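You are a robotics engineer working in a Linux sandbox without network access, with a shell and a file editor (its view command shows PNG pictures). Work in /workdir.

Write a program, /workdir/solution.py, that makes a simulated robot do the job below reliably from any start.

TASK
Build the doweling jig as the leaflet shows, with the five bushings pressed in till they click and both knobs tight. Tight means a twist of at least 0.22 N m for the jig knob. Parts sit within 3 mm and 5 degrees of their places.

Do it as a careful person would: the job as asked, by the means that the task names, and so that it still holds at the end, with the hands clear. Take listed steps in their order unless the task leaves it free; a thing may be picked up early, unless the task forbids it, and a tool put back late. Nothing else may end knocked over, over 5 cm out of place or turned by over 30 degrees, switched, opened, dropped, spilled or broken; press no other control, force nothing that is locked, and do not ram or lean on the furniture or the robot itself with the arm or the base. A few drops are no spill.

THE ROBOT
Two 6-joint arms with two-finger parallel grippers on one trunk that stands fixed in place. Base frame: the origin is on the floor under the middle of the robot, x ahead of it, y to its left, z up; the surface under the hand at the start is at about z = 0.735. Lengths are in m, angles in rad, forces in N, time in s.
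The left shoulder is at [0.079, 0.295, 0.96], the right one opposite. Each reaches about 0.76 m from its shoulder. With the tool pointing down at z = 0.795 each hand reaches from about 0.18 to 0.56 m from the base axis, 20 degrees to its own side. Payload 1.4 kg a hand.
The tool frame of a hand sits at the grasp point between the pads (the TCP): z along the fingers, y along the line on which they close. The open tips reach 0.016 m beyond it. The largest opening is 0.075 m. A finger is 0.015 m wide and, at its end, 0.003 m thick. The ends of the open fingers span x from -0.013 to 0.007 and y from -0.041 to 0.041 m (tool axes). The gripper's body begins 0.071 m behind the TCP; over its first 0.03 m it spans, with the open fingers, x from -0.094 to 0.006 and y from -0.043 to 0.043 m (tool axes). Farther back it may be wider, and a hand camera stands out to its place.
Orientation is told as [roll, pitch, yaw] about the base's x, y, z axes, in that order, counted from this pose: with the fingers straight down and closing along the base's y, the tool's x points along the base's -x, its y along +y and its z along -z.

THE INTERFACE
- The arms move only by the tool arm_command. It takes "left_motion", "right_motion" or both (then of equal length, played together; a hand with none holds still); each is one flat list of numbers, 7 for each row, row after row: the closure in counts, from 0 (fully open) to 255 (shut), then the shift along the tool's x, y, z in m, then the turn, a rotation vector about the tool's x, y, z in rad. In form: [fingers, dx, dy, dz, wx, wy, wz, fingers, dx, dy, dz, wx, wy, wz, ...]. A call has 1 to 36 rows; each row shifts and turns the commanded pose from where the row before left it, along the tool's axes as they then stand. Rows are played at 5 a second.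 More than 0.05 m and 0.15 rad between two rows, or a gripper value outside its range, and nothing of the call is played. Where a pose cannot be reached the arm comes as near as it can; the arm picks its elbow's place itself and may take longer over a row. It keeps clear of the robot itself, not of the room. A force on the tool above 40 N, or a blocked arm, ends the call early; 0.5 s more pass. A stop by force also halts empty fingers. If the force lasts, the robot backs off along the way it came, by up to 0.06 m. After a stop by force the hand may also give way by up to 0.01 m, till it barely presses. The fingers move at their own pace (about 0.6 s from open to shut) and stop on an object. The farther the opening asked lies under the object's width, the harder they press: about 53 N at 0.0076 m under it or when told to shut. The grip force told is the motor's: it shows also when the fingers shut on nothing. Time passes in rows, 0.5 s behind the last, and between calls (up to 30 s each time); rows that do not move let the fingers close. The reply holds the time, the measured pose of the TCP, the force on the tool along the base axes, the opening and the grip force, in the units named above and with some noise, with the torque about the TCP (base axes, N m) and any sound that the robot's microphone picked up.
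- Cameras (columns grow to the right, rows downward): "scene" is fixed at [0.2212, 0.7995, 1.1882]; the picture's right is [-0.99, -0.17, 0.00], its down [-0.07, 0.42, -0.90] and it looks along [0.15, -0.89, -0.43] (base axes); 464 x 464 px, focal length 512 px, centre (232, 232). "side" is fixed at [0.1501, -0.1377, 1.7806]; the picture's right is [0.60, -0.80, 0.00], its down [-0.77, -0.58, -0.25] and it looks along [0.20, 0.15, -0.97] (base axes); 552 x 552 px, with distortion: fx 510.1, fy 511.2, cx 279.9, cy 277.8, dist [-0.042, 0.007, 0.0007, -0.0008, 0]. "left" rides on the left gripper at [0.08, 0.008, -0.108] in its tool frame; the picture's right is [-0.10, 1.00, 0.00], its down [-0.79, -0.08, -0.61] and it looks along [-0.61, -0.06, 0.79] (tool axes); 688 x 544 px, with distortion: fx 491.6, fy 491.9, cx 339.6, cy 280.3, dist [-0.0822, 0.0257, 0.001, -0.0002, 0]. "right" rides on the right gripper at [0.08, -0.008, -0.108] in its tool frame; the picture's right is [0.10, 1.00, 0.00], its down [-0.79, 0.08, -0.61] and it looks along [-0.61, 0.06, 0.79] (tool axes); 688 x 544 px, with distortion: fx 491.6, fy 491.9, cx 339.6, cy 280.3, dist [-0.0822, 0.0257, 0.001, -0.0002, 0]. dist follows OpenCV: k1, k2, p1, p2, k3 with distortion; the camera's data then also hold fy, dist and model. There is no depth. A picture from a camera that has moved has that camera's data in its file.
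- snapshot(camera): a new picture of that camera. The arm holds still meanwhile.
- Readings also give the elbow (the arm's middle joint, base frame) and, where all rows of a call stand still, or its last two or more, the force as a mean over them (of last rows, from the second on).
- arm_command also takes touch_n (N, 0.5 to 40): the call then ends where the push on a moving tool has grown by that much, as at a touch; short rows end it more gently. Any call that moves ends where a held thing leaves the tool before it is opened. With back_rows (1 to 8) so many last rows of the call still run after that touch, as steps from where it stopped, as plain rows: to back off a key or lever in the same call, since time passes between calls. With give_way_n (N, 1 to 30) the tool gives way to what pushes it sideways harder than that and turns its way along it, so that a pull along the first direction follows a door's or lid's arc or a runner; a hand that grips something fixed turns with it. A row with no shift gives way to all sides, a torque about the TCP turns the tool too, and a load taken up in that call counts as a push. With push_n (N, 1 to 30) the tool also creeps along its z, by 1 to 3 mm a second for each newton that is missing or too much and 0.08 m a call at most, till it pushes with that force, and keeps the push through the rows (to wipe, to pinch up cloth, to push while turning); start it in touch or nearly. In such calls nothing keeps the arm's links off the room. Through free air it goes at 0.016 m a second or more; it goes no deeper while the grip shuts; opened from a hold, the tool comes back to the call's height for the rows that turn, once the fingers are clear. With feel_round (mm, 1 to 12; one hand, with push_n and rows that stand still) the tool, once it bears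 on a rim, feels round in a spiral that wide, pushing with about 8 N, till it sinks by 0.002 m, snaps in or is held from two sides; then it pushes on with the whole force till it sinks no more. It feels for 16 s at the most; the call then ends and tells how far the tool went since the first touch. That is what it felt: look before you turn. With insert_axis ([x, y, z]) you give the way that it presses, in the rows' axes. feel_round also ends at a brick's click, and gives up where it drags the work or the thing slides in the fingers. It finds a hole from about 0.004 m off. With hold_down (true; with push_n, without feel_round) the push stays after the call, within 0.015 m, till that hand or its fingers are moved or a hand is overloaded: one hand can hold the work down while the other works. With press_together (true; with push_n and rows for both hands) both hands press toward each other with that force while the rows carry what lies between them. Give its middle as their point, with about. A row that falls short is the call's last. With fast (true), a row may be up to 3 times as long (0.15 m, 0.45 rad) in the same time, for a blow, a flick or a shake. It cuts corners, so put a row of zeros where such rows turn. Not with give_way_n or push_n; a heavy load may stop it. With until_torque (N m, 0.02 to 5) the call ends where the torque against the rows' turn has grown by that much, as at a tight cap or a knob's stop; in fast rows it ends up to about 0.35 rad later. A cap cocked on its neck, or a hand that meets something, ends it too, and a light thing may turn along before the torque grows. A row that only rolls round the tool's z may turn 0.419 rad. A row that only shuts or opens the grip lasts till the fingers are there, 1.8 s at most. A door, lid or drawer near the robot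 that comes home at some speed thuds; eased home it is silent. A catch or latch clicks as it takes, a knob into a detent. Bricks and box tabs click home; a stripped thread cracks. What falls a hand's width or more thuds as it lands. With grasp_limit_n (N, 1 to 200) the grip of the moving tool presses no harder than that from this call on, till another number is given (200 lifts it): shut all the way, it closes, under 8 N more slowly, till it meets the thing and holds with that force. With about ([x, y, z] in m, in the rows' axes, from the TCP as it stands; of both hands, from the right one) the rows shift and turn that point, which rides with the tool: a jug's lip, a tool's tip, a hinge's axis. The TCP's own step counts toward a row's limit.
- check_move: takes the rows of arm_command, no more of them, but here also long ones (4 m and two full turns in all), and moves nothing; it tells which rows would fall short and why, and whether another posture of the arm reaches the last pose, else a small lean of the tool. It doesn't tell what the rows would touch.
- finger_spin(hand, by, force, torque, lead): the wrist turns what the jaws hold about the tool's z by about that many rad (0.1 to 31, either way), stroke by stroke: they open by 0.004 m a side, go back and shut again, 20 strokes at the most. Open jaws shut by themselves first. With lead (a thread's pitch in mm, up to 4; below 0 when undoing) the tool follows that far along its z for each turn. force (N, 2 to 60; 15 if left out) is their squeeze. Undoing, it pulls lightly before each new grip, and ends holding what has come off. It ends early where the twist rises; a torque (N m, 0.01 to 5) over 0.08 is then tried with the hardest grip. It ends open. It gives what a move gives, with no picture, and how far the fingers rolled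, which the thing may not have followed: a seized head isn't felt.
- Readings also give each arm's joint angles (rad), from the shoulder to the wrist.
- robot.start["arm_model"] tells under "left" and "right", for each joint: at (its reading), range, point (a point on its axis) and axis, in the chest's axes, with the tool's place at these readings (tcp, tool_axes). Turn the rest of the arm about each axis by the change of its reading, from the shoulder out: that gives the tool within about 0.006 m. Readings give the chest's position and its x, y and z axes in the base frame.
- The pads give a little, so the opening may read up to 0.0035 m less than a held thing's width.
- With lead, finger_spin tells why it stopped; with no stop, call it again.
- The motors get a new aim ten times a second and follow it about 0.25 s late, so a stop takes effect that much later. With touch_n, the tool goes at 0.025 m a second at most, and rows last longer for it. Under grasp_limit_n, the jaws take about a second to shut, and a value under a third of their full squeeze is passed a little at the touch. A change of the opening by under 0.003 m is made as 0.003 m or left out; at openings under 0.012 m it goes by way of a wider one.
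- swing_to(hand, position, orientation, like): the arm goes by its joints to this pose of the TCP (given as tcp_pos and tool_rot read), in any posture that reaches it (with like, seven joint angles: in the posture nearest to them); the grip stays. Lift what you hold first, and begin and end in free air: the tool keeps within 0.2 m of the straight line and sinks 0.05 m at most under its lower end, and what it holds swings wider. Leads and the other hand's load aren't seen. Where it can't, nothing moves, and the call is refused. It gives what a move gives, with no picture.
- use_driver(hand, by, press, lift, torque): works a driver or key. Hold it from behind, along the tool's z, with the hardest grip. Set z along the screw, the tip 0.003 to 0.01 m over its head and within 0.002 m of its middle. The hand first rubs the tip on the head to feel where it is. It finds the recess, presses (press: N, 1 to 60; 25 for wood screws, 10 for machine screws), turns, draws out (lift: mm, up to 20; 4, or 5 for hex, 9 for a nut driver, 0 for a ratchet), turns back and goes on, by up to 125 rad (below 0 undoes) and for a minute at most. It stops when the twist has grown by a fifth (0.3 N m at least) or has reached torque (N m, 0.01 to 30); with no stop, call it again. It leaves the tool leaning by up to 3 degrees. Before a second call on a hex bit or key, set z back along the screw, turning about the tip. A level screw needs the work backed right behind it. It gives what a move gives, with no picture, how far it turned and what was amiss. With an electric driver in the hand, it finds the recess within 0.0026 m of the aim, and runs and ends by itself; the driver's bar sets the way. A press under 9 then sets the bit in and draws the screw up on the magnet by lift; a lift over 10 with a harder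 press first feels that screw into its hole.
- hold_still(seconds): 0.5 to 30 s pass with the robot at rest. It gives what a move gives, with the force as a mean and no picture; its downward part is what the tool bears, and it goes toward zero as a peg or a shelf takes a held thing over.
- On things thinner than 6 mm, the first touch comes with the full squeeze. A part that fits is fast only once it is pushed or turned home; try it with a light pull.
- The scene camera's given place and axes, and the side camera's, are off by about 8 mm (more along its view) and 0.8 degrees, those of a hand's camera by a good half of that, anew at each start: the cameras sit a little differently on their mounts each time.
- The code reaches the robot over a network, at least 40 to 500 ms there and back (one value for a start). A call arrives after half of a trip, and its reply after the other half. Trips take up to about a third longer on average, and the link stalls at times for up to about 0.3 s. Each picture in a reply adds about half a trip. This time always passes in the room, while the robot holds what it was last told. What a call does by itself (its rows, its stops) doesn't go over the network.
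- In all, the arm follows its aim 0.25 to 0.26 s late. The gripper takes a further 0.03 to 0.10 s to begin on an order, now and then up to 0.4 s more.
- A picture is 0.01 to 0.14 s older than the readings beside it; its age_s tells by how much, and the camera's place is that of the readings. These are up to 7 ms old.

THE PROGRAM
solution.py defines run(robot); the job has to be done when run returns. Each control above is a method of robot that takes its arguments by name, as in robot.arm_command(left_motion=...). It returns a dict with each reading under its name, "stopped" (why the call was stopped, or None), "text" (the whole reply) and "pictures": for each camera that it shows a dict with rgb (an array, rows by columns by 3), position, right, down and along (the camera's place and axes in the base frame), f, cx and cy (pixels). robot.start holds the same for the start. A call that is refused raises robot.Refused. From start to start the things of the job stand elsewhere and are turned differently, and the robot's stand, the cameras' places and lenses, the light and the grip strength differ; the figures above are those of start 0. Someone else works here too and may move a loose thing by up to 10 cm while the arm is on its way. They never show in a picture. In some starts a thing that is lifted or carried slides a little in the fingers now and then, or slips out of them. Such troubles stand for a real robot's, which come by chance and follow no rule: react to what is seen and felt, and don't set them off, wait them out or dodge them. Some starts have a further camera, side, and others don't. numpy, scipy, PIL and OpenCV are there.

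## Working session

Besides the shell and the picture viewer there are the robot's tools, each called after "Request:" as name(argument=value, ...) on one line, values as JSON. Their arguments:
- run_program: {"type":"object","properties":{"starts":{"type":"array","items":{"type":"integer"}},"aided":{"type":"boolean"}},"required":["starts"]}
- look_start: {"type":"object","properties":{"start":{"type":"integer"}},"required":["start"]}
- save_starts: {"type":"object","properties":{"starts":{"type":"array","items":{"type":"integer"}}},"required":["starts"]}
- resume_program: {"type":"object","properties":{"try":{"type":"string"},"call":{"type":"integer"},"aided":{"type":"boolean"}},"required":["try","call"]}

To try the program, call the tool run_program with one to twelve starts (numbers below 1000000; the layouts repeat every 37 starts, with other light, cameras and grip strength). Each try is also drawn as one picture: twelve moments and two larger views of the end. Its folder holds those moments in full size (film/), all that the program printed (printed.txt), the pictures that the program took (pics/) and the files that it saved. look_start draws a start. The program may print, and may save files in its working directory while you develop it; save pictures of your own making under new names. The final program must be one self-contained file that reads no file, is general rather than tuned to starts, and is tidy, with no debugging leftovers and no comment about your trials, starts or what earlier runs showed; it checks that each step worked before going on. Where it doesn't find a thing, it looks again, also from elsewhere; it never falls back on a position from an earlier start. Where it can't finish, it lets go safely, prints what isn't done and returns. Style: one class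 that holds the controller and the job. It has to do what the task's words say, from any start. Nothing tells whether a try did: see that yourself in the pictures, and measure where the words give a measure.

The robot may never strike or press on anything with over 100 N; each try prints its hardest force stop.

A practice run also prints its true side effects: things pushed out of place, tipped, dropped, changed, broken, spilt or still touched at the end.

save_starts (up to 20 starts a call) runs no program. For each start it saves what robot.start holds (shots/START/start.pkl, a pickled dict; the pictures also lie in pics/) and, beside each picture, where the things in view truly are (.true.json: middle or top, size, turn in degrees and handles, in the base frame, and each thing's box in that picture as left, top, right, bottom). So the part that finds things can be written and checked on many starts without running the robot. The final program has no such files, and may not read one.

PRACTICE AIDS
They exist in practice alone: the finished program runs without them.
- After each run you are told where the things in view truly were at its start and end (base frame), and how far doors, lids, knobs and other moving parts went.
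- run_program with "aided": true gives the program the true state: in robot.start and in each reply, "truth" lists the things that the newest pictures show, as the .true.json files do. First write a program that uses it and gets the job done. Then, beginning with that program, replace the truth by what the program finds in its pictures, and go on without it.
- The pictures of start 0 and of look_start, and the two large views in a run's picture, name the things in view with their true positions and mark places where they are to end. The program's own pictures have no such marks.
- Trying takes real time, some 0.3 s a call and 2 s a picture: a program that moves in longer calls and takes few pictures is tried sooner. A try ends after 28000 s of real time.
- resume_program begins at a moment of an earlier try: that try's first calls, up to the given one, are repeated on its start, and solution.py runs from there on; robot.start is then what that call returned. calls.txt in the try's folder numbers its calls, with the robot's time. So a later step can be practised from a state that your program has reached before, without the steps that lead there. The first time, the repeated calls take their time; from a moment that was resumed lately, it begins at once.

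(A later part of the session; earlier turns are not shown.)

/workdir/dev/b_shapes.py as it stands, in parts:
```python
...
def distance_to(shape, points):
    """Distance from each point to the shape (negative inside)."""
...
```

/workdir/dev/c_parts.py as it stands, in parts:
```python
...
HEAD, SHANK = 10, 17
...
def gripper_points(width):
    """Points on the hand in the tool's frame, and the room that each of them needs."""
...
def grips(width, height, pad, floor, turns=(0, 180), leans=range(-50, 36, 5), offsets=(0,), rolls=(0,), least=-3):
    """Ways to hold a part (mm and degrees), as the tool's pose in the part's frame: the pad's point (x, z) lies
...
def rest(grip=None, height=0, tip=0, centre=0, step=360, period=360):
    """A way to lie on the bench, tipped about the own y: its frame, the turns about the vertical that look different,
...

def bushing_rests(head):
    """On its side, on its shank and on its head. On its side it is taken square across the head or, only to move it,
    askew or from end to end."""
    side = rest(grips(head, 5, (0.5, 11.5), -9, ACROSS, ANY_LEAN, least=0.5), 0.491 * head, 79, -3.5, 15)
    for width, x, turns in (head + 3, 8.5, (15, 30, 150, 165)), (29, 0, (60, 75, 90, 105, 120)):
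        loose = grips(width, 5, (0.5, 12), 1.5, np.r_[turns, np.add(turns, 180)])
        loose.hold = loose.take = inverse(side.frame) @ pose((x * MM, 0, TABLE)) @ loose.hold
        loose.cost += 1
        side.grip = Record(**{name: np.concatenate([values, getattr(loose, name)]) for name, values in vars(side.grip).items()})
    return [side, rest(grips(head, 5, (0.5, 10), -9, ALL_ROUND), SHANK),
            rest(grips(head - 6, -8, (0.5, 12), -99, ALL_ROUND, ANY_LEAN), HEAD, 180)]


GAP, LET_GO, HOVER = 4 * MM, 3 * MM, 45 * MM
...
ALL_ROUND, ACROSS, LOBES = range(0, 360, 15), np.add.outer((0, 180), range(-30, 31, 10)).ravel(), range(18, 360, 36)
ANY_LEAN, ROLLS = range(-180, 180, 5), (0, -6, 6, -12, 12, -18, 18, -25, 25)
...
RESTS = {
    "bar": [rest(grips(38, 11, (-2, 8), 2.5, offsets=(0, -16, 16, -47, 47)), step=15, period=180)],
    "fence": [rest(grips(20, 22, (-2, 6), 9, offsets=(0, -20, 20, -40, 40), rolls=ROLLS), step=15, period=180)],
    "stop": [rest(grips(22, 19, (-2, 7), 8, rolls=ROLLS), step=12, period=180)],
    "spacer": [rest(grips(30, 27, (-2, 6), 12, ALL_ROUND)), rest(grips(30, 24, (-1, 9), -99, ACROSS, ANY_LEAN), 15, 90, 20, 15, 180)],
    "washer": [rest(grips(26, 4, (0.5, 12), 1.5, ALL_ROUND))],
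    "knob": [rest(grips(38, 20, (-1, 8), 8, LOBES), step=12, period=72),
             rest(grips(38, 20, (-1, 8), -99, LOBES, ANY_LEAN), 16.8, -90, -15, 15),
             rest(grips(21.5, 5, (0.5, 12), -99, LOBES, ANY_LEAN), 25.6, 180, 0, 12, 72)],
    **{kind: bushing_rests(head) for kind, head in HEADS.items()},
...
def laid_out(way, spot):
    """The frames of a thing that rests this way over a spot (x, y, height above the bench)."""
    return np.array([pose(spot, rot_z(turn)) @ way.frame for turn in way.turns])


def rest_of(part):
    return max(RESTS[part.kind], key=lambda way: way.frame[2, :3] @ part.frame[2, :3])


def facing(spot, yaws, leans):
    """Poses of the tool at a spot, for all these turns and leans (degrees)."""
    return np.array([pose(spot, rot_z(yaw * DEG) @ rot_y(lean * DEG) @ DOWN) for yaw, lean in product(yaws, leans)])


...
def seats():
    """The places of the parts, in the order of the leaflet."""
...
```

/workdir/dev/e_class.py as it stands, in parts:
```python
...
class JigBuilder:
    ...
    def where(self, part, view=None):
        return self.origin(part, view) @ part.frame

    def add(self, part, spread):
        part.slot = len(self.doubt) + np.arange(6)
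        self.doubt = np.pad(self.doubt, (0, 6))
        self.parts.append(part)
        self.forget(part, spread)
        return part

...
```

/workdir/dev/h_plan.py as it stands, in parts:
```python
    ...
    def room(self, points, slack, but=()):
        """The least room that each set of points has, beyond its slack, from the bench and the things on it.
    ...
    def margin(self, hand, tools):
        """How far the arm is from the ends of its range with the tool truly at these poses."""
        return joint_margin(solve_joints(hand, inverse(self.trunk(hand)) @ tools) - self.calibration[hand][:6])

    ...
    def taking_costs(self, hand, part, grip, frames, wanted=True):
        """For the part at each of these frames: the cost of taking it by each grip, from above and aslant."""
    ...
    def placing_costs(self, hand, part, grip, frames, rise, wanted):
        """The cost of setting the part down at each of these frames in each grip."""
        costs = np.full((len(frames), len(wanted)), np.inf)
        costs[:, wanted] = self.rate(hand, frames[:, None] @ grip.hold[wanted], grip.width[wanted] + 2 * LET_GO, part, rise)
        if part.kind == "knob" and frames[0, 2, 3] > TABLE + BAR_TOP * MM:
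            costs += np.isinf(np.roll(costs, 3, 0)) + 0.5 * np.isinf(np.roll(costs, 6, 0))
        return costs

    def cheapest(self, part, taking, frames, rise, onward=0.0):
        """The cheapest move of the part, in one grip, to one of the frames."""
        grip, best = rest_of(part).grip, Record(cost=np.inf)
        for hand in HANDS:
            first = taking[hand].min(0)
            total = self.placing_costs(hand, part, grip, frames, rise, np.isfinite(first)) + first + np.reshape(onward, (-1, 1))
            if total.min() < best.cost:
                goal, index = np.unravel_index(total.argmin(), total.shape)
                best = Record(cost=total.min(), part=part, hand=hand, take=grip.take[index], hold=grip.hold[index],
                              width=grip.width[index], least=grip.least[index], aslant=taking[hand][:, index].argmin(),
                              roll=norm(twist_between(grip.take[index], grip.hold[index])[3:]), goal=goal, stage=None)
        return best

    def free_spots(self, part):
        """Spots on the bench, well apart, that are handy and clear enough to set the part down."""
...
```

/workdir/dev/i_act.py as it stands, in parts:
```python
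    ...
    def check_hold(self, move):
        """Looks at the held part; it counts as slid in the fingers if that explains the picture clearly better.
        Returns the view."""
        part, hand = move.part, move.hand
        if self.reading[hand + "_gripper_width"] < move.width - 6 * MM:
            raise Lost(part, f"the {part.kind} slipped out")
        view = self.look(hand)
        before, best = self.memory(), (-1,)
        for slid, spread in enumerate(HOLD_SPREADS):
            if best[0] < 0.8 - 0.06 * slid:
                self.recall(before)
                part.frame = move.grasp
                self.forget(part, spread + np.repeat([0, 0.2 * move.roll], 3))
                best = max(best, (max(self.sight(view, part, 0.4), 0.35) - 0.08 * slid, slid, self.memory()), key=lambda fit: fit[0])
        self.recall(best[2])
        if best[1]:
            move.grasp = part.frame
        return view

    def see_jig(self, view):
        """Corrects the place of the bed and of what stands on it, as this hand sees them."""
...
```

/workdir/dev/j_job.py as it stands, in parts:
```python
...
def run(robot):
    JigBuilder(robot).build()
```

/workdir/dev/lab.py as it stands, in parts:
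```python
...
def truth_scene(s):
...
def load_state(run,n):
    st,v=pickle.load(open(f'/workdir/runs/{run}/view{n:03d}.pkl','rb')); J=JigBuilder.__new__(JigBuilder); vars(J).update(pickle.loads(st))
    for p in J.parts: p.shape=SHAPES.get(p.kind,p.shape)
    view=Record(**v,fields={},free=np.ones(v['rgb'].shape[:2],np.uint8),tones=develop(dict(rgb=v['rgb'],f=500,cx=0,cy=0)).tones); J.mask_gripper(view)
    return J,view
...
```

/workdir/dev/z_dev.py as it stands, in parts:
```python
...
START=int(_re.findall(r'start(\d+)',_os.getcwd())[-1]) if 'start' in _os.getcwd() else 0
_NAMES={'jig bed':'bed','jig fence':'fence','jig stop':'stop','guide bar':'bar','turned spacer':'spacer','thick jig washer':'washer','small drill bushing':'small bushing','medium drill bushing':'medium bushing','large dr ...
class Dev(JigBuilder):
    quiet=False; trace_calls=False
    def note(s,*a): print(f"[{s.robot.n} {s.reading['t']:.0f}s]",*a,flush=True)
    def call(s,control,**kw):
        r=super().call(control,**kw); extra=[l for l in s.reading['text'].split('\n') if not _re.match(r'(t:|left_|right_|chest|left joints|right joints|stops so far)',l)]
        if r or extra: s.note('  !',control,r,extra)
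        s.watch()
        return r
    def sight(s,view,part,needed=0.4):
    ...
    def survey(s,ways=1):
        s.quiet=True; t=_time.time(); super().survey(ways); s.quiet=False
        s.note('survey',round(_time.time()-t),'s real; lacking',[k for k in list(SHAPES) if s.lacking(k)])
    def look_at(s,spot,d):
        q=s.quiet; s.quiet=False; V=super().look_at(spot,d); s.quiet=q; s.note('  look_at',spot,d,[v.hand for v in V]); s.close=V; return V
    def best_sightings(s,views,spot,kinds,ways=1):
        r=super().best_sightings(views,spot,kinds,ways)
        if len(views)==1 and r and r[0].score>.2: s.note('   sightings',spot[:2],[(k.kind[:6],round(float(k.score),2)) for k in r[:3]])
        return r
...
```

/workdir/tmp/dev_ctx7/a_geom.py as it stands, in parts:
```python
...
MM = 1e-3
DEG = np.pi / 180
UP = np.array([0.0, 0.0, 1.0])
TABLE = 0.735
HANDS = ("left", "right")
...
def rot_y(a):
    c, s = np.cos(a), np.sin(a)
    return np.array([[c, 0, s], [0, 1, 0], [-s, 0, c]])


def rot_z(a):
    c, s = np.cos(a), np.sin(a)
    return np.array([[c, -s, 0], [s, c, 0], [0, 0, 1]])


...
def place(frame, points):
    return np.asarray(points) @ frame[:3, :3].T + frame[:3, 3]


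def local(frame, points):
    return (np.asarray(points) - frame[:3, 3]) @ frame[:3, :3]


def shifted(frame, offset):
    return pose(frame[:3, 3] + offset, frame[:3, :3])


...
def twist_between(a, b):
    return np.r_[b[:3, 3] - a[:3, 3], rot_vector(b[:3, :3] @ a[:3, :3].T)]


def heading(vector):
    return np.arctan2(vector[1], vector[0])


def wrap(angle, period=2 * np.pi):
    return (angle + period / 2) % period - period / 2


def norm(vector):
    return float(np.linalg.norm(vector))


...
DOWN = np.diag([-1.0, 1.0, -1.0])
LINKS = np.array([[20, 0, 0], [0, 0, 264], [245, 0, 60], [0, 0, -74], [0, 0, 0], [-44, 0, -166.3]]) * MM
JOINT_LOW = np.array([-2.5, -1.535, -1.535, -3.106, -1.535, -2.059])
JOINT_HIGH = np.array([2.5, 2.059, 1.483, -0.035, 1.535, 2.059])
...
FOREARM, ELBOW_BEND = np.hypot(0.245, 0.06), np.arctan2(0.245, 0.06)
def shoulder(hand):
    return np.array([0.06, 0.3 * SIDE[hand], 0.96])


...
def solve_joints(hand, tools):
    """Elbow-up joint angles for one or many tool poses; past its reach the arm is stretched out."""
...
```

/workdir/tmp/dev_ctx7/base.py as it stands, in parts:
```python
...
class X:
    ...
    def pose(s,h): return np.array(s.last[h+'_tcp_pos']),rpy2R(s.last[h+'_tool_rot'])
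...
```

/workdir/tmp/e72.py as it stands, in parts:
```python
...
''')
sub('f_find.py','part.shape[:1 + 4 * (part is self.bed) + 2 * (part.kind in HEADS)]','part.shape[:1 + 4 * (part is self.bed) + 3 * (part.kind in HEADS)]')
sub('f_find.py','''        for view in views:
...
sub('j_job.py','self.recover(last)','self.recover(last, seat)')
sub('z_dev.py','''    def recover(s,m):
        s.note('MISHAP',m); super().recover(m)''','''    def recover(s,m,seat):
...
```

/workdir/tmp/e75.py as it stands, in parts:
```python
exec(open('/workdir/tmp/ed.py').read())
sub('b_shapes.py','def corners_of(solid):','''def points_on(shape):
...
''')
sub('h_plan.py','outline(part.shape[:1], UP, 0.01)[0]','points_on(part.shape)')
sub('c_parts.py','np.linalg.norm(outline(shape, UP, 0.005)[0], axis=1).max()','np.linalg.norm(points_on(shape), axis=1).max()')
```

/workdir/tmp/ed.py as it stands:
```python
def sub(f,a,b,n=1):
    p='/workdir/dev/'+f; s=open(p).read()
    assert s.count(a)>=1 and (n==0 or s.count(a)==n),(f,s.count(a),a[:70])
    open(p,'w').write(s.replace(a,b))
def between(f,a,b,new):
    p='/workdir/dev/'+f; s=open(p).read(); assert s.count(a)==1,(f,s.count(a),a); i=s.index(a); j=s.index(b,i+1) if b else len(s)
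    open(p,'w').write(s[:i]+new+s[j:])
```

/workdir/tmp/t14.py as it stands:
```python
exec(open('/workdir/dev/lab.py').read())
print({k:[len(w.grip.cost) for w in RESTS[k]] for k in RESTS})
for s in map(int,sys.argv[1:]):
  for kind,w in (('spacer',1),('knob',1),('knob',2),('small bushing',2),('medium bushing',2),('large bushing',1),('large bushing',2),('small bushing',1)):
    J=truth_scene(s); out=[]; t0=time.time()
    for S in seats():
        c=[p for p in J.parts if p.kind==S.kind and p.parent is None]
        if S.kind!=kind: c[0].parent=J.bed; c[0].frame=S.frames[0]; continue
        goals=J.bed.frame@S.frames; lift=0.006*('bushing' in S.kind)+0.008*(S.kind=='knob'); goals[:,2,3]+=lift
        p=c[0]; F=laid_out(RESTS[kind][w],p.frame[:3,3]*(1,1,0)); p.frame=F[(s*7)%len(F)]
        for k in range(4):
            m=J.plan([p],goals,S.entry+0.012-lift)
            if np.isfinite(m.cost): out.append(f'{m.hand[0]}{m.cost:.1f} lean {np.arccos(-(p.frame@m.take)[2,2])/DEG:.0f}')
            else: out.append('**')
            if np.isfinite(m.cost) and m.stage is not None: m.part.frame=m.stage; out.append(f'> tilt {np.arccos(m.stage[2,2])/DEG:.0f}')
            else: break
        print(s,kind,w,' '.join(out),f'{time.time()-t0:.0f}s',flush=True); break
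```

```bash
cd /workdir; cat > tmp/e76.py <<'E'
exec(open('/workdir/tmp/ed.py').read())
sub('c_parts.py','''def bushing_rests(head):''','''def upside_down(width, height, top, turns, step=360, period=360):
    """On its head. The hand cannot turn the part quite onto its side; it is let go short of that, and tips over."""
    leans = np.array([-50, -45, -40, -35, 35, 40])
    way = rest(grips(width, height, (0.5, 12), -99, turns, 180 + leans), top, 180, 0, step, period)
    way.grip.hold = grips(width, height, (0.5, 12), -99, turns, 180 + 1.5 * leans).hold
    return way


def bushing_rests(head):''')
sub('c_parts.py','''    return [side, rest(grips(head, 5, (0.5, 10), -9, ALL_ROUND), SHANK),
            rest(grips(head - 6, -8, (0.5, 12), -99, ALL_ROUND, ANY_LEAN), HEAD, 180)]''','''    return [side, rest(grips(head, 5, (0.5, 10), -9, ALL_ROUND), SHANK), upside_down(head - 6, -8, HEAD, ALL_ROUND)]''')
sub('c_parts.py','''             rest(grips(38, 20, (-1, 8), -99, LOBES, ANY_LEAN), 16.8, -90, -15, 15),
             rest(grips(21.5, 5, (0.5, 12), -99, LOBES, ANY_LEAN), 25.6, 180, 0, 12, 72)],''','''             *(rest(grips(38, 20, (-1, 8), -99, LOBES, ANY_LEAN), height, tip, -15, 15) for height, tip in ((16.8, -90), (9.9, -67))),
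             upside_down(21.5, 5, 25.6, LOBES, 12, 72)],''')
E
python3 tmp/e76.py; sed -i "s/for kind,w in .*/for kind,w in (('knob',2),('knob',3),('small bushing',2),('medium bushing',2),('large bushing',2)):/" tmp/t14.py
export OMP_NUM_THREADS=1; (python3 tmp/t14.py 0 14 > tmp/a.txt 2>&1 & python3 tmp/t14.py 9 21 > tmp/b.txt 2>&1; wait); cat tmp/a.txt; tail -n +2 tmp/b.txt; head -30 tmp/ev.py; ls tmp/*.pkl | head -30
```

```text
{'bar': [180], 'fence': [1620], 'stop': [324], 'spacer': [432, 234], 'washer': [432], 'knob': [180, 76, 108, 60], 'small bushing': [492, 432, 144], 'medium bushing': [550, 432, 144], 'large bushing': [432, 594, 144]}
0 knob 2 l7.5 lean 25 > tilt 90 l4.8 lean 39 14s
0 knob 3 ** 9s
0 small bushing 2 ** 23s
0 medium bushing 2 l8.8 lean 35 > tilt 79 r2.0 lean 39 25s
0 large bushing 2 ** 28s
14 knob 2 l7.5 lean 25 > tilt 90 l4.8 lean 39 14s
14 knob 3 ** 12s
14 small bushing 2 ** 33s
14 medium bushing 2 ** 27s
14 large bushing 2 ** 32s
9 knob 2 r1.9 lean 39 0s
9 knob 3 r8.1 lean 35 > tilt 90 l5.0 lean 30 15s
9 small bushing 2 ** 23s
9 medium bushing 2 ** 30s
9 large bushing 2 ** 33s
21 knob 2 r3.2 lean 26 0s
21 knob 3 r8.0 lean 35 > tilt 90 r4.9 lean 39 10s
21 small bushing 2 ** 20s
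21 medium bushing 2 ** 21s
21 large bushing 2 ** 13s
# ev.py tag part(0/1) [kinds-filter]
exec(open('/workdir/dev/lab.py').read())
tag,half=sys.argv[1],int(sys.argv[2]); only=sys.argv[3] if len(sys.argv)>3 else ''
if os.path.exists('/workdir/tmp/over.py'): exec(open('/workdir/tmp/over.py').read())
KINDS=[k for k in RESTS if k not in FOOTPRINTS and (not only or k[:2] in only.split(','))]
out=[]; t0=time.time()
for f in sorted(glob.glob('/workdir/tmp/data/*.pkl'))[half::2]:
    for i,item in enumerate(pickle.load(open(f,'rb'))):
        J,V,L=unpack(item); rnd=np.random.default_rng(i)
        for spot,label,yaw,tilt in L:
            if only and label!='-' and label not in KINDS: continue
            if only and label=='-' and rnd.random()<0.5: continue
            spot=spot+np.r_[rnd.normal(0,.002,2),0]
            views=J.best_views(V,spot+(TABLE+.01)*UP)
            for k in KINDS:
                way=RESTS[k][0]
                r=J.identify(views,k,laid_out(way,spot),0.011)
                e=wrap(heading(r.frame[:3,2])-yaw-np.pi) if 'bushing' in k and k[0]!='l' else wrap(heading(r.frame[:3,0])-yaw-np.pi/2,np.pi) if k=='stop' else 0
                out.append(dict(f=f[-15:-4],i=i,spot=spot,close=len(V)==1,label=label,kind=k,score=r.score,err=abs(e)/DEG,frame=r.frame,feat=getattr(r,'feat',None),nv=len(views)))
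pickle.dump(out,open(f'/workdir/tmp/ev_{tag}_{half}.pkl','wb')); print('time',round(time.time()-t0))
tmp/T.pkl
tmp/cal_005_start6.pkl
tmp/d1.pkl
tmp/d2.pkl
tmp/ev_a_0.pkl
tmp/ev_a_1.pkl
tmp/ev_all_0.pkl
tmp/ev_all_1.pkl
tmp/ev_b_0.pkl
tmp/ev_b_1.pkl
tmp/ev_base_0.pkl
tmp/ev_base_1.pkl
tmp/ev_c_0.pkl
tmp/ev_c_1.pkl
tmp/ev_d_0.pkl
tmp/ev_d_1.pkl
tmp/maps.pkl
tmp/r1.pkl
tmp/r2.pkl
tmp/sfm_005_start43.pkl
tmp/sfm_005_start6.pkl
```

```bash
cd /workdir; cat > tmp/t15.py <<'E'
exec(open('/workdir/dev/lab.py').read())
J=truth_scene(14); kind='medium bushing'; p=[p for p in J.parts if p.kind==kind][0]; p.frame=laid_out(RESTS[kind][2],p.frame[:3,3]*(1,1,0))[0]; g=rest_of(p).grip; print(p.frame[:3,3])
for h in HANDS:
    T=J.taking_costs(h,p,g,p.frame[None])[:,0].min(0); print(h,np.isfinite(T).reshape(24,6).sum(0))
    for spot in J.free_spots(p)[:3]:
        P=J.placing_costs(h,p,g,laid_out(RESTS[kind][0],spot),HOVER,np.ones(144,bool)); print(spot,np.isfinite(P).reshape(24,24,6).sum((0,1)),np.isfinite(P+T).any(1).astype(int))
t=RESTS[kind][0].frame@g.hold; l=np.arccos(-t[:,2,2])/DEG; print(l.reshape(24,6).min(0))
E
python3 tmp/t15.py
```

```text
[0.61 0.08 0.74]
left [3 7 8 6 0 0]
[0.38 0.15 0.  ] [20  3  0  0 15 19] [0 0 0 0 0 0 0 0 0 0 0 0 0 0 0 0 0 0 0 0 0 0 0 0]
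[0.41 0.1  0.  ] [21  9  0  0 16 24] [0 0 0 0 0 0 0 0 0 0 0 0 0 0 0 0 0 0 0 0 0 0 0 0]
[ 0.41 -0.35  0.  ] [0 0 0 0 0 0] [0 0 0 0 0 0 0 0 0 0 0 0 0 0 0 0 0 0 0 0 0 0 0 0]
right [1 0 0 0 0 0]
[0.38 0.15 0.  ] [ 8  1  0  0 14 22] [0 0 0 0 0 0 0 0 0 0 0 0 0 0 0 0 0 0 0 0 0 0 0 0]
[0.41 0.1  0.  ] [ 2  0  0  0 12 22] [0 0 0 0 0 0 0 0 0 0 0 0 0 0 0 0 0 0 0 0 0 0 0 0]
[ 0.41 -0.35  0.  ] [ 5  0  0  0  8 17] [0 0 0 0 0 0 0 0 0 0 0 0 0 0 0 0 0 0 0 0 0 0 0 0]
[26.  33.5 41.  48.5 48.5 41. ]
```

```bash
cd /workdir; cat > tmp/e77.py <<'E'
exec(open('/workdir/tmp/ed.py').read())
between('c_parts.py','def upside_down(','def bushing_rests(','''def upside_down(width, height, top, turns, period):
    """On its head. The hand cannot turn the part quite onto its side; it is let go short of that, and tips over."""
    leans, alike = np.array([-50, -45, -40, -35, 35, 40]), [wrap(turn - side, period) + side for side in (0, 180) for turn in turns]
    way = rest(grips(width, height, (0.5, 12), -99, np.tile(turns, 2), 180 + leans), top, 180, 0, 12, period)
    way.grip.hold = grips(width, height, (0.5, 12), -99, alike, 180 + 1.5 * leans).hold
    return way


''')
sub('c_parts.py','HEAD, ALL_ROUND)]','HEAD, ALL_ROUND, 1)]')
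sub('c_parts.py','25.6, LOBES, 12, 72)','25.6, LOBES, 72)')
sub('h_plan.py','roll=norm(twist_between(grip.take[index], grip.hold[index])[3:])','roll=norm((grip.take - grip.hold)[index, 2, :3])')
E
python3 tmp/e77.py; sed -i "s/for kind,w in .*/for kind,w in (('knob',3),('small bushing',2),('medium bushing',2),('large bushing',2)):/" tmp/t14.py
export OMP_NUM_THREADS=1; (python3 tmp/t14.py 0 14 > tmp/a.txt 2>&1 & python3 tmp/t14.py 9 21 > tmp/b.txt 2>&1; wait); cat tmp/a.txt; tail -n +2 tmp/b.txt; bash tmp/evr.sh n7 sm,me,la | tail -30
```

```text
{'bar': [180], 'fence': [1620], 'stop': [324], 'spacer': [432, 234], 'washer': [432], 'knob': [180, 76, 108, 120], 'small bushing': [492, 432, 288], 'medium bushing': [550, 432, 288], 'large bushing': [432, 594, 288]}
0 knob 3 l7.8 lean 35 > tilt 90 l4.8 lean 39 13s
0 small bushing 2 l6.3 lean 45 > tilt 79 l1.2 lean 29 16s
0 medium bushing 2 l5.1 lean 45 > tilt 79 l1.2 lean 29 11s
0 large bushing 2 l5.1 lean 45 > tilt 79 l1.2 lean 29 22s
14 knob 3 r7.5 lean 40 > tilt 90 l4.8 lean 39 14s
14 small bushing 2 l5.5 lean 45 > tilt 79 l1.2 lean 29 14s
14 medium bushing 2 l5.6 lean 45 > tilt 79 r1.7 lean 34 14s
14 large bushing 2 l5.5 lean 40 > tilt 79 l1.9 lean 30 24s
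9 knob 3 r7.6 lean 40 > tilt 90 l4.8 lean 39 12s
9 small bushing 2 l5.5 lean 45 > tilt 79 l1.2 lean 29 10s
9 medium bushing 2 l5.0 lean 40 > tilt 79 r1.2 lean 29 13s
9 large bushing 2 l4.9 lean 40 > tilt 79 r1.2 lean 29 25s
21 knob 3 r8.0 lean 35 > tilt 90 r4.9 lean 39 12s
21 small bushing 2 l5.6 lean 45 > tilt 79 r1.2 lean 29 14s
21 medium bushing 2 l5.9 lean 45 > tilt 79 r2.0 lean 39 12s
21 large bushing 2 r6.1 lean 45 > tilt 79 r2.1 lean 39 18s
time 96
time 104
survey small  n 26 badyaw 0 lost 0 pos [0.71 0.74 0.89 0.95] neg [0.31 0.28 0.26] other [0.45 0.44]
survey medium n 26 badyaw 0 lost 0 pos [0.49 0.53 0.59 0.67] neg [0.26 0.23 0.22] other [0.35 0.33]
survey large  n 13 badyaw 0 lost 0 pos [0.83 0.86 0.98 1.19] neg [ 0.15  0.14 -0.06] other [0.21 0.15]
close  small  n 34 badyaw 0 lost 0 pos [0.74 0.78 0.92 0.97] neg [0.45 0.36 0.34] other [0.4 0.4]
close  medium n 41 badyaw 0 lost 0 pos [0.52 0.52 0.61 0.71] neg [0.29 0.25 0.23] other [0.32 0.31]
close  large  n 11 badyaw 0 lost 0 pos [0.72 0.74 0.96 0.98] neg [ 0.13  0.01 -0.05] other [0.17 0.15]
```

```bash
cd /workdir; cat > tmp/t16.py <<'E'
exec(open('/workdir/dev/lab.py').read())
for s in range(37):
    J=truth_scene(s)
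    for p in J.parts:
        d=min(norm(p.frame[:3,3]-shoulder(h)) for h in HANDS)
        if d>0.665:
            best=[]
            for h in HANDS:
                T=facing(p.frame[:3,3]*(1,1,0)+(TABLE+.006)*UP,range(0,360,5),range(-80,81,5))@pose((0,0,-.01)); m=J.margin(h,T); pts,sl=gripper_points(.03)
                r=np.array([(place(t,pts)[:,2]-TABLE-sl).min() for t in T])>-.004; m[~r]=-9; i=m.argmax(); best.append((round(m[i],2),h,i//33*5,i%33*5-80))
            print(s,p.kind,p.frame[:2,3],round(d,3),max(best))
E
python3 tmp/t16.py; python3 - <<'E'
import cv2,numpy as np
ims=[cv2.resize(cv2.imread(f'/workdir/shots/{s}/pics/000_{c}.png'),(600,600)) for s,c in((3,'scene'),(28,'scene'))]
cv2.imwrite('/workdir/tmp/m.png',np.hstack(ims))
E
```

```text
1 medium bushing [0.69 0.09] 0.693 (np.float64(-0.12), 'right', np.int64(0), np.int64(-25))
2 washer [0.62 0.  ] 0.671 (np.float64(-0.12), 'right', np.int64(0), np.int64(-25))
3 fence [ 0.68 -0.1 ] 0.691 (np.float64(-0.12), 'right', np.int64(0), np.int64(-25))
3 stop [ 0.69 -0.32] 0.669 (np.float64(-0.07), 'right', np.int64(230), np.int64(35))
3 large bushing [0.72 0.1 ] 0.726 (np.float64(-0.12), 'right', np.int64(0), np.int64(-25))
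3 medium bushing [ 0.71 -0.22] 0.694 (np.float64(-0.12), 'right', np.int64(0), np.int64(-25))
5 medium bushing [0.68 0.12] 0.683 (np.float64(-0.12), 'right', np.int64(0), np.int64(-25))
15 medium bushing [ 0.64 -0.03] 0.673 (np.float64(-0.12), 'right', np.int64(255), np.int64(35))
27 spacer [ 0.68 -0.1 ] 0.686 (np.float64(-0.12), 'right', np.int64(0), np.int64(-25))
27 medium bushing [ 0.67 -0.03] 0.697 (np.float64(-0.12), 'right', np.int64(0), np.int64(-25))
28 medium bushing [0.71 0.01] 0.745 (np.float64(-0.12), 'right', np.int64(0), np.int64(-25))
28 medium bushing [0.64 0.  ] 0.69 (np.float64(-0.12), 'right', np.int64(0), np.int64(-25))
30 large bushing [ 0.64 -0.01] 0.684 (np.float64(-0.12), 'right', np.int64(0), np.int64(-25))
34 medium bushing [0.7  0.13] 0.695 (np.float64(-0.12), 'right', np.int64(0), np.int64(-25))
34 medium bushing [0.71 0.19] 0.689 (np.float64(-0.12), 'right', np.int64(0), np.int64(-25))
```

View /workdir/tmp/m.png

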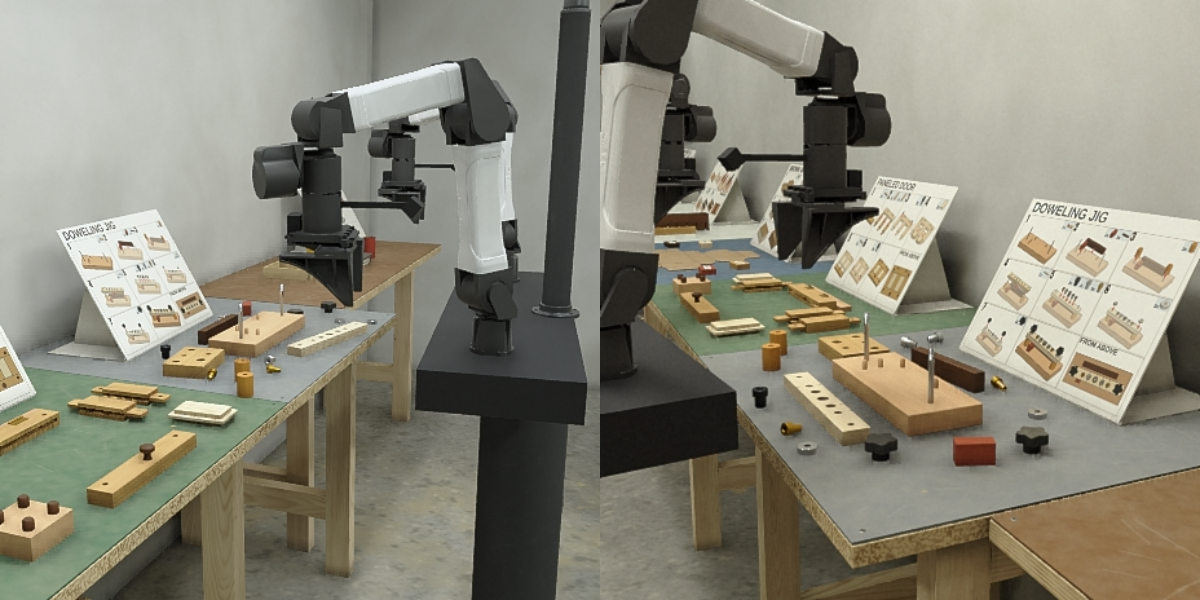

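```bash
cd /workdir; cat > tmp/t16.py <<'E'
exec(open('/workdir/dev/lab.py').read())
def bend(h,T):
    axes=T[...,:3,:3]@DOWN; x,y,z=np.moveaxis(T[...,:3,3]-axes@LINKS[5]-shoulder(h),-1,0); q=solve_joints(h,T); pitch=q[...,1:4].sum(-1)
    out,up=np.hypot(x,y)-.02+.074*np.sin(pitch),z+.074*np.cos(pitch); return (.264+FOREARM-np.hypot(out,up))/MM,np.minimum(q-JOINT_LOW,JOINT_HIGH-q).min(-1)
for s in (3,28,34):
    J=truth_scene(s)
    for p in J.parts:
        if p.frame[0,3]>.7:
            print(s,p.kind,p.frame[:3,3],'axis',heading(p.frame[:3,2])/DEG)
            for name,T,w in (('grips',p.frame@rest_of(p).grip.take,.03),('any',np.array([pose(p.frame[:3,3]*(1,1,0)+(TABLE+hh)*UP,rot_z(a*DEG)@rot_y(-l*DEG)@rot_z(r*DEG)@DOWN)@pose((0,0,-.016)) for hh in (.012,) for a in range(-60,61,10) for l in range(30,81,5) for r in range(0,360,15)]),0)):
                pts,sl=gripper_points(w); room=np.array([(place(t,pts)[:,2]-TABLE-sl+.004).min() for t in T])
                for tol in (0,-.008):
                    best=[]
                    for h in HANDS:
                        sp,m=bend(h,T); sp[(room<tol)|(m<.03)]=-999; i=sp.argmax(); best.append((round(sp[i]),h,round(np.arccos(-T[i,2,2])/DEG),'x up',round(T[i,2,0],2),'y up',round(T[i,2,1],2)))
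                    print('  ',name,tol,max(best))
E
python3 tmp/t16.py | sed 's/np.float64//g'
```

```text
3 large bushing [0.72 0.1  0.75] axis 0.0
   grips 0 (3, 'left', 50, 'x up', (-0.77), 'y up', (0.0))
   grips -0.008 (3, 'left', 50, 'x up', (-0.77), 'y up', (0.0))
   any 0 (66, 'left', 65, 'x up', (0.0), 'y up', (0.91))
   any -0.008 (69, 'left', 70, 'x up', (0.0), 'y up', (0.94))
3 medium bushing [ 0.71 -0.22  0.74] axis 151.0
   grips 0 (44, 'right', 50, 'x up', (-0.77), 'y up', (-0.0))
   grips -0.008 (44, 'right', 50, 'x up', (-0.77), 'y up', (-0.0))
   any 0 (101, 'right', 65, 'x up', (-0.0), 'y up', (-0.91))
   any -0.008 (103, 'right', 70, 'x up', (-0.0), 'y up', (-0.94))
28 medium bushing [0.71 0.01 0.74] axis -6.999999999999985
   grips 0 (-10, 'left', 52, 'x up', (-0.77), 'y up', (-0.17))
   grips -0.008 (-7, 'left', 56, 'x up', (-0.83), 'y up', (0.0))
   any 0 (49, 'left', 65, 'x up', (-0.0), 'y up', (-0.91))
   any -0.008 (52, 'left', 70, 'x up', (-0.0), 'y up', (-0.94))
34 medium bushing [0.71 0.19 0.74] axis -81.00000000000001
   grips 0 (47, 'left', 50, 'x up', (-0.77), 'y up', (-0.0))
   grips -0.008 (47, 'left', 50, 'x up', (-0.77), 'y up', (-0.0))
   any 0 (105, 'left', 65, 'x up', (0.0), 'y up', (0.91))
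   any -0.008 (108, 'left', 70, 'x up', (0.0), 'y up', (0.94))
```

```bash
cd /workdir; cat > tmp/t17.py <<'E'
exec(open('/workdir/dev/lab.py').read())
for s,kind,idx in ((3,'large bushing',7),(3,'medium bushing',8),(28,'medium bushing',8)):
    J=truth_scene(s); print(s,'bed',J.bed.frame[:3,3],heading(J.bed.frame[:3,0])/DEG)
    p=max([p for p in J.parts if p.kind==kind],key=lambda p:p.frame[0,3])
    for built in (0,idx):
        if built:
            for S in J.seats[:built]:
                c=[q for q in J.parts if q.kind==S.kind and q.parent is None and q is not p]; c[0].parent=J.bed; c[0].frame=S.frames[0]
        g=rest_of(p).grip; T=p.frame@g.take
        for h in HANDS:
            m=J.margin(h,T); pts,sl=gripper_points(.03); ok=np.flatnonzero(m>0)
            C=J.taking_costs(h,p,g,p.frame[None]).min()
            if len(ok):
                r=J.room(np.array([place(shifted(t,.004*UP),pts) for t in T[ok]]),sl,[p]); i=r.argmax(); t=T[ok[i]]
                who=min([q for q in J.parts if q is not p],key=lambda q:(distance_to(q.shape,local(J.where(q),place(t,pts)))-sl).min())
                print(' ',kind,'built',built,h,len(ok),'best room',round(r[i]/MM),'margin',m[ok[i]].round(2),'lean',round(np.arccos(-t[2,2])/DEG),who.kind,'cost',C)
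E
python3 tmp/t17.py
```

```text
3 bed [ 0.58 -0.09  0.73] -97.0
3 bed [ 0.58 -0.09  0.73] -97.0
  medium bushing built 0 right 22 best room -3 margin 0.05 lean 45 knob cost inf
  medium bushing built 8 right 22 best room -3 margin 0.05 lean 45 knob cost inf
28 bed [ 0.48 -0.24  0.73] -97.0
  medium bushing built 0 left 5 best room -22 margin 0.03 lean 61 medium bushing cost inf
  medium bushing built 0 right 1 best room -39 margin 0.06 lean 67 medium bushing cost inf
  medium bushing built 8 left 5 best room -22 margin 0.03 lean 61 bar cost inf
  medium bushing built 8 right 1 best room -39 margin 0.06 lean 67 bar cost inf
```

```bash
cd /workdir; free -m; cat /sys/fs/cgroup/memory.max 2>/dev/null; nproc; df -h /workdir | tail -1; du -sh runs; cat tmp/t8.py; export OMP_NUM_THREADS=1; /usr/bin/env time -v python3 tmp/t8.py 0 2>&1 | egrep -v '^\s' | tail -8; python3 - <<'E'
import subprocess,resource
subprocess.run('python3 tmp/t8.py 1',shell=True); print(resource.getrusage(resource.RUSAGE_CHILDREN).ru_maxrss/1000,resource.getrusage(resource.RUSAGE_CHILDREN).ru_utime)
E
```

```text
               total        used        free      shared  buff/cache   available
Mem:            3984         306        3431          13         476        3677
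Swap:              0           0           0
2
/dev/vda        252G  4.0G   78G   5% /
1.9G	runs
exec(open('/workdir/dev/lab.py').read())
for s in map(int,sys.argv[1:]):
    t0=time.time(); J,V=survey_views(f'007_start{s}'); it=iter(V); asked=[]
    def look(h): v=next(it); J.take_in(v); return v
    J.play=lambda *a,**k:None; J.look=look; J.look_at=lambda spot,d: asked.append(spot) or []
    J.survey()
    T=[t for t in TRUTH[s] if t['name']=='jig bed'][0]; G=J.bed.frame@inverse(pose((*T['centre'][:2],TABLE),rot_z(T['yaw']*DEG)))
    tr=[(NAMES[t['name']],place(G,t['centre'])) for t in TRUTH[s] if t['name'] in NAMES]
    def label(p): d,k=min((norm(c[:2]-p[:2]),k) for k,c in tr); return k if d<0.02 else '-'
    L=[p for p in J.parts if p.kind=='leaflet']
    print(s,'wrong',[p.kind for p in J.parts if p.kind not in('leaflet','holder') and label(p.frame[:3,3])!=p.kind],'lack',[k[:5] for k in RESTS for _ in range(J.lacking(k))],'asked',[label(a)[:5] for a in asked],'leaf',L and (L[0].frame[:2,3]-J.bed.frame[:2,3],round(heading(L[0].frame[:3,0])/DEG)),round(time.time()-t0),flush=True)
env: ‘time’: No such file or directory
1 wrong [] lack [] asked [] leaf (array([0.24, 0.05]), -6) 25
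392.164 26.186469
```

```bash
cd /workdir; cat > tmp/e78.py <<'E'
exec(open('/workdir/tmp/ed.py').read())
sub('z_dev.py','''        s.quiet=True; t=_time.time(); super().survey(ways); s.quiet=False
''','''        s.quiet=True; t=_time.time()
        try: super().survey(ways)
        finally:
            s.quiet=False; s.close=s.shown=None
            while _LOCKS: _LOCKS.pop().close()
            import gc,ctypes; gc.collect(); ctypes.CDLL(None).malloc_trim(0)
''')
sub('z_dev.py','class Dev(JigBuilder):','''_LOCKS=[]
class Dev(JigBuilder):
    def find_bed(s,views):
        import fcntl
        if not _LOCKS: _LOCKS.append(open(f'/tmp/lock{START%3}','w')); fcntl.flock(_LOCKS[0],fcntl.LOCK_EX)
        super().find_bed(views)''')
sub('f_find.py','''        if best[1]:
            self.tied.add(views[0].hand)
''','''        if best[1]:
            self.tied.add(views[0].hand)
        for view in views:
            view.fields = {}
''')
E
python3 tmp/e78.py; cat > tmp/hfit.py <<'E'
exec(open('/workdir/dev/lab.py').read()); import re
np.set_printoptions(precision=1)
for run in sys.argv[1:]:
    last=None; out=[]
    for f in sorted(glob.glob(f'runs/{run}/view*.pkl')):
        n=int(re.findall(r'view(\d+)',f)[0]); J,v=load_state(run,n); P=[p for p in J.parts if p.parent==v.hand]
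        if not P: last=None; continue
        p=P[0]
        if last==p.kind: continue
        last=p.kind; m=J.carried; m.grasp=g=p.frame.copy(); J.look=lambda h:v; S=[]; sg=J.sight
        J.sight=lambda *a: S.append(sg(*a)) or S[-1]
        J.check_hold(m); t=twist_between(g,p.frame)
        if len(S)>1: print(run[4:],n,p.kind[:6],np.round(S,2).tolist(),t[:3]/MM,t[3:]/DEG,'SLID'*(m.grasp is not g))
        else: out.append(round(S[0],2))
    print(out)
E
export OMP_NUM_THREADS=1; (python3 tmp/hfit.py 018_start2 018_start5 > tmp/a.txt & python3 tmp/hfit.py 018_start9 018_start14 > tmp/b.txt; wait); cat tmp/a.txt tmp/b.txt; sed -n '/def pick/,/def see_jig/p' dev/i_act.py
```

```text
start2 619 knob [0.73, 0.78] [-1.5 -0.2 -0.3] [-0.   0.6 -0.1] 
[0.96, 0.95, 0.93, 0.92, 0.89, 0.88, 0.91, 0.81, 0.84, 0.83, 0.76, 0.79, 0.89]
[0.9, 0.95, 0.9, 0.9, 0.88, 0.75, 0.88, 0.9, 0.8, 0.94]
start9 338 medium [0.26, 0.57, 0.58] [-2.  -0.2  9.8] [  0.1 -19.   -0.3] SLID
[0.95, 0.94, 0.92, 0.95, 0.88, 0.83, 0.86, 0.94, 0.79, 0.95, 0.81, 0.87, 0.78, 0.76, 0.76, 0.96]
[0.95, 0.99, 0.9, 0.94, 0.89, 0.86, 0.87, 0.96, 0.92, 0.96]
    def pick(self, move):
        """Takes the part as planned and lifts it."""
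        part, hand = move.part, move.hand

        def aim(back):
            tool = self.where(part) @ move.take
            return shifted(tool, back * (-tool[:3, 2] if move.aslant else UP))

        self.set_jaws(hand, move.width + 2 * GAP + 0.014)
        self.go_to(hand, aim(HOVER))
        self.settle(hand, aim(0.03), 4 * MM, 6 * MM, tries=1)
        self.shunned.append((hand, aim(0)))
        self.refind(self.look(hand), part)
        if self.margin(hand, aim(0)) < 0.01:
            raise Mishap(f"the {part.kind} is out of reach in this grip")
        self.set_jaws(hand, move.width + 2 * GAP)
        if (self.settle(hand, aim(0.025), 2 * MM, 5 * MM) > 3 or self.settle(hand, aim(0.008), 1 * MM, 3 * MM) > 4
                or self.settle(hand, aim(0), 1 * MM, 1 * MM, tries=3, step=3 * MM) > 3.5):
            raise Mishap(f"the hand did not get to the {part.kind}")
        squeeze = move.width - self.work_jaws(hand, 0)
        if not move.least < squeeze < 4.5 * MM:
            self.work_jaws(hand, move.width + 2 * GAP)
            raise Mishap(f"the fingers did not get the {part.kind} squarely")
        self.shunned.pop()
        self.carried, move.origin = move, part.frame
        nominal, tool = inverse(move.hold), self.tool(hand)
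        move.grasp = shifted(nominal, (local(tool, part.frame[:3, 3]) - nominal[:3, 3]) * (1, 0, 1))
        part.parent, part.frame = hand, move.grasp
        self.forget(part, HOLD_SPREADS[0])
        self.steer(hand, [shifted(tool, 0.008 * UP + back * (-tool[:3, 2] if move.aslant else UP)) for back in (0, HOVER)], 0.025, rest=0)

    def check_hold(self, move):
        """Looks at the held part; it counts as slid in the fingers if that explains the picture clearly better.
        Returns the view."""
        part, hand = move.part, move.hand
        if self.reading[hand + "_gripper_width"] < move.width - 6 * MM:
            raise Lost(part, f"the {part.kind} slipped out")
        view = self.look(hand)
        before, best = self.memory(), (-1,)
        for slid, spread in enumerate(HOLD_SPREADS):
            if best[0] < 0.8 - 0.06 * slid:
                self.recall(before)
                part.frame = move.grasp
                self.forget(part, spread + np.repeat([0, 0.2 * move.roll], 3))
                best = max(best, (max(self.sight(view, part, 0.4), 0.35) - 0.08 * slid, slid, self.memory()), key=lambda fit: fit[0])
        self.recall(best[2])
        if best[1]:
            move.grasp = part.frame
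        return view

    def see_jig(self, view):
```

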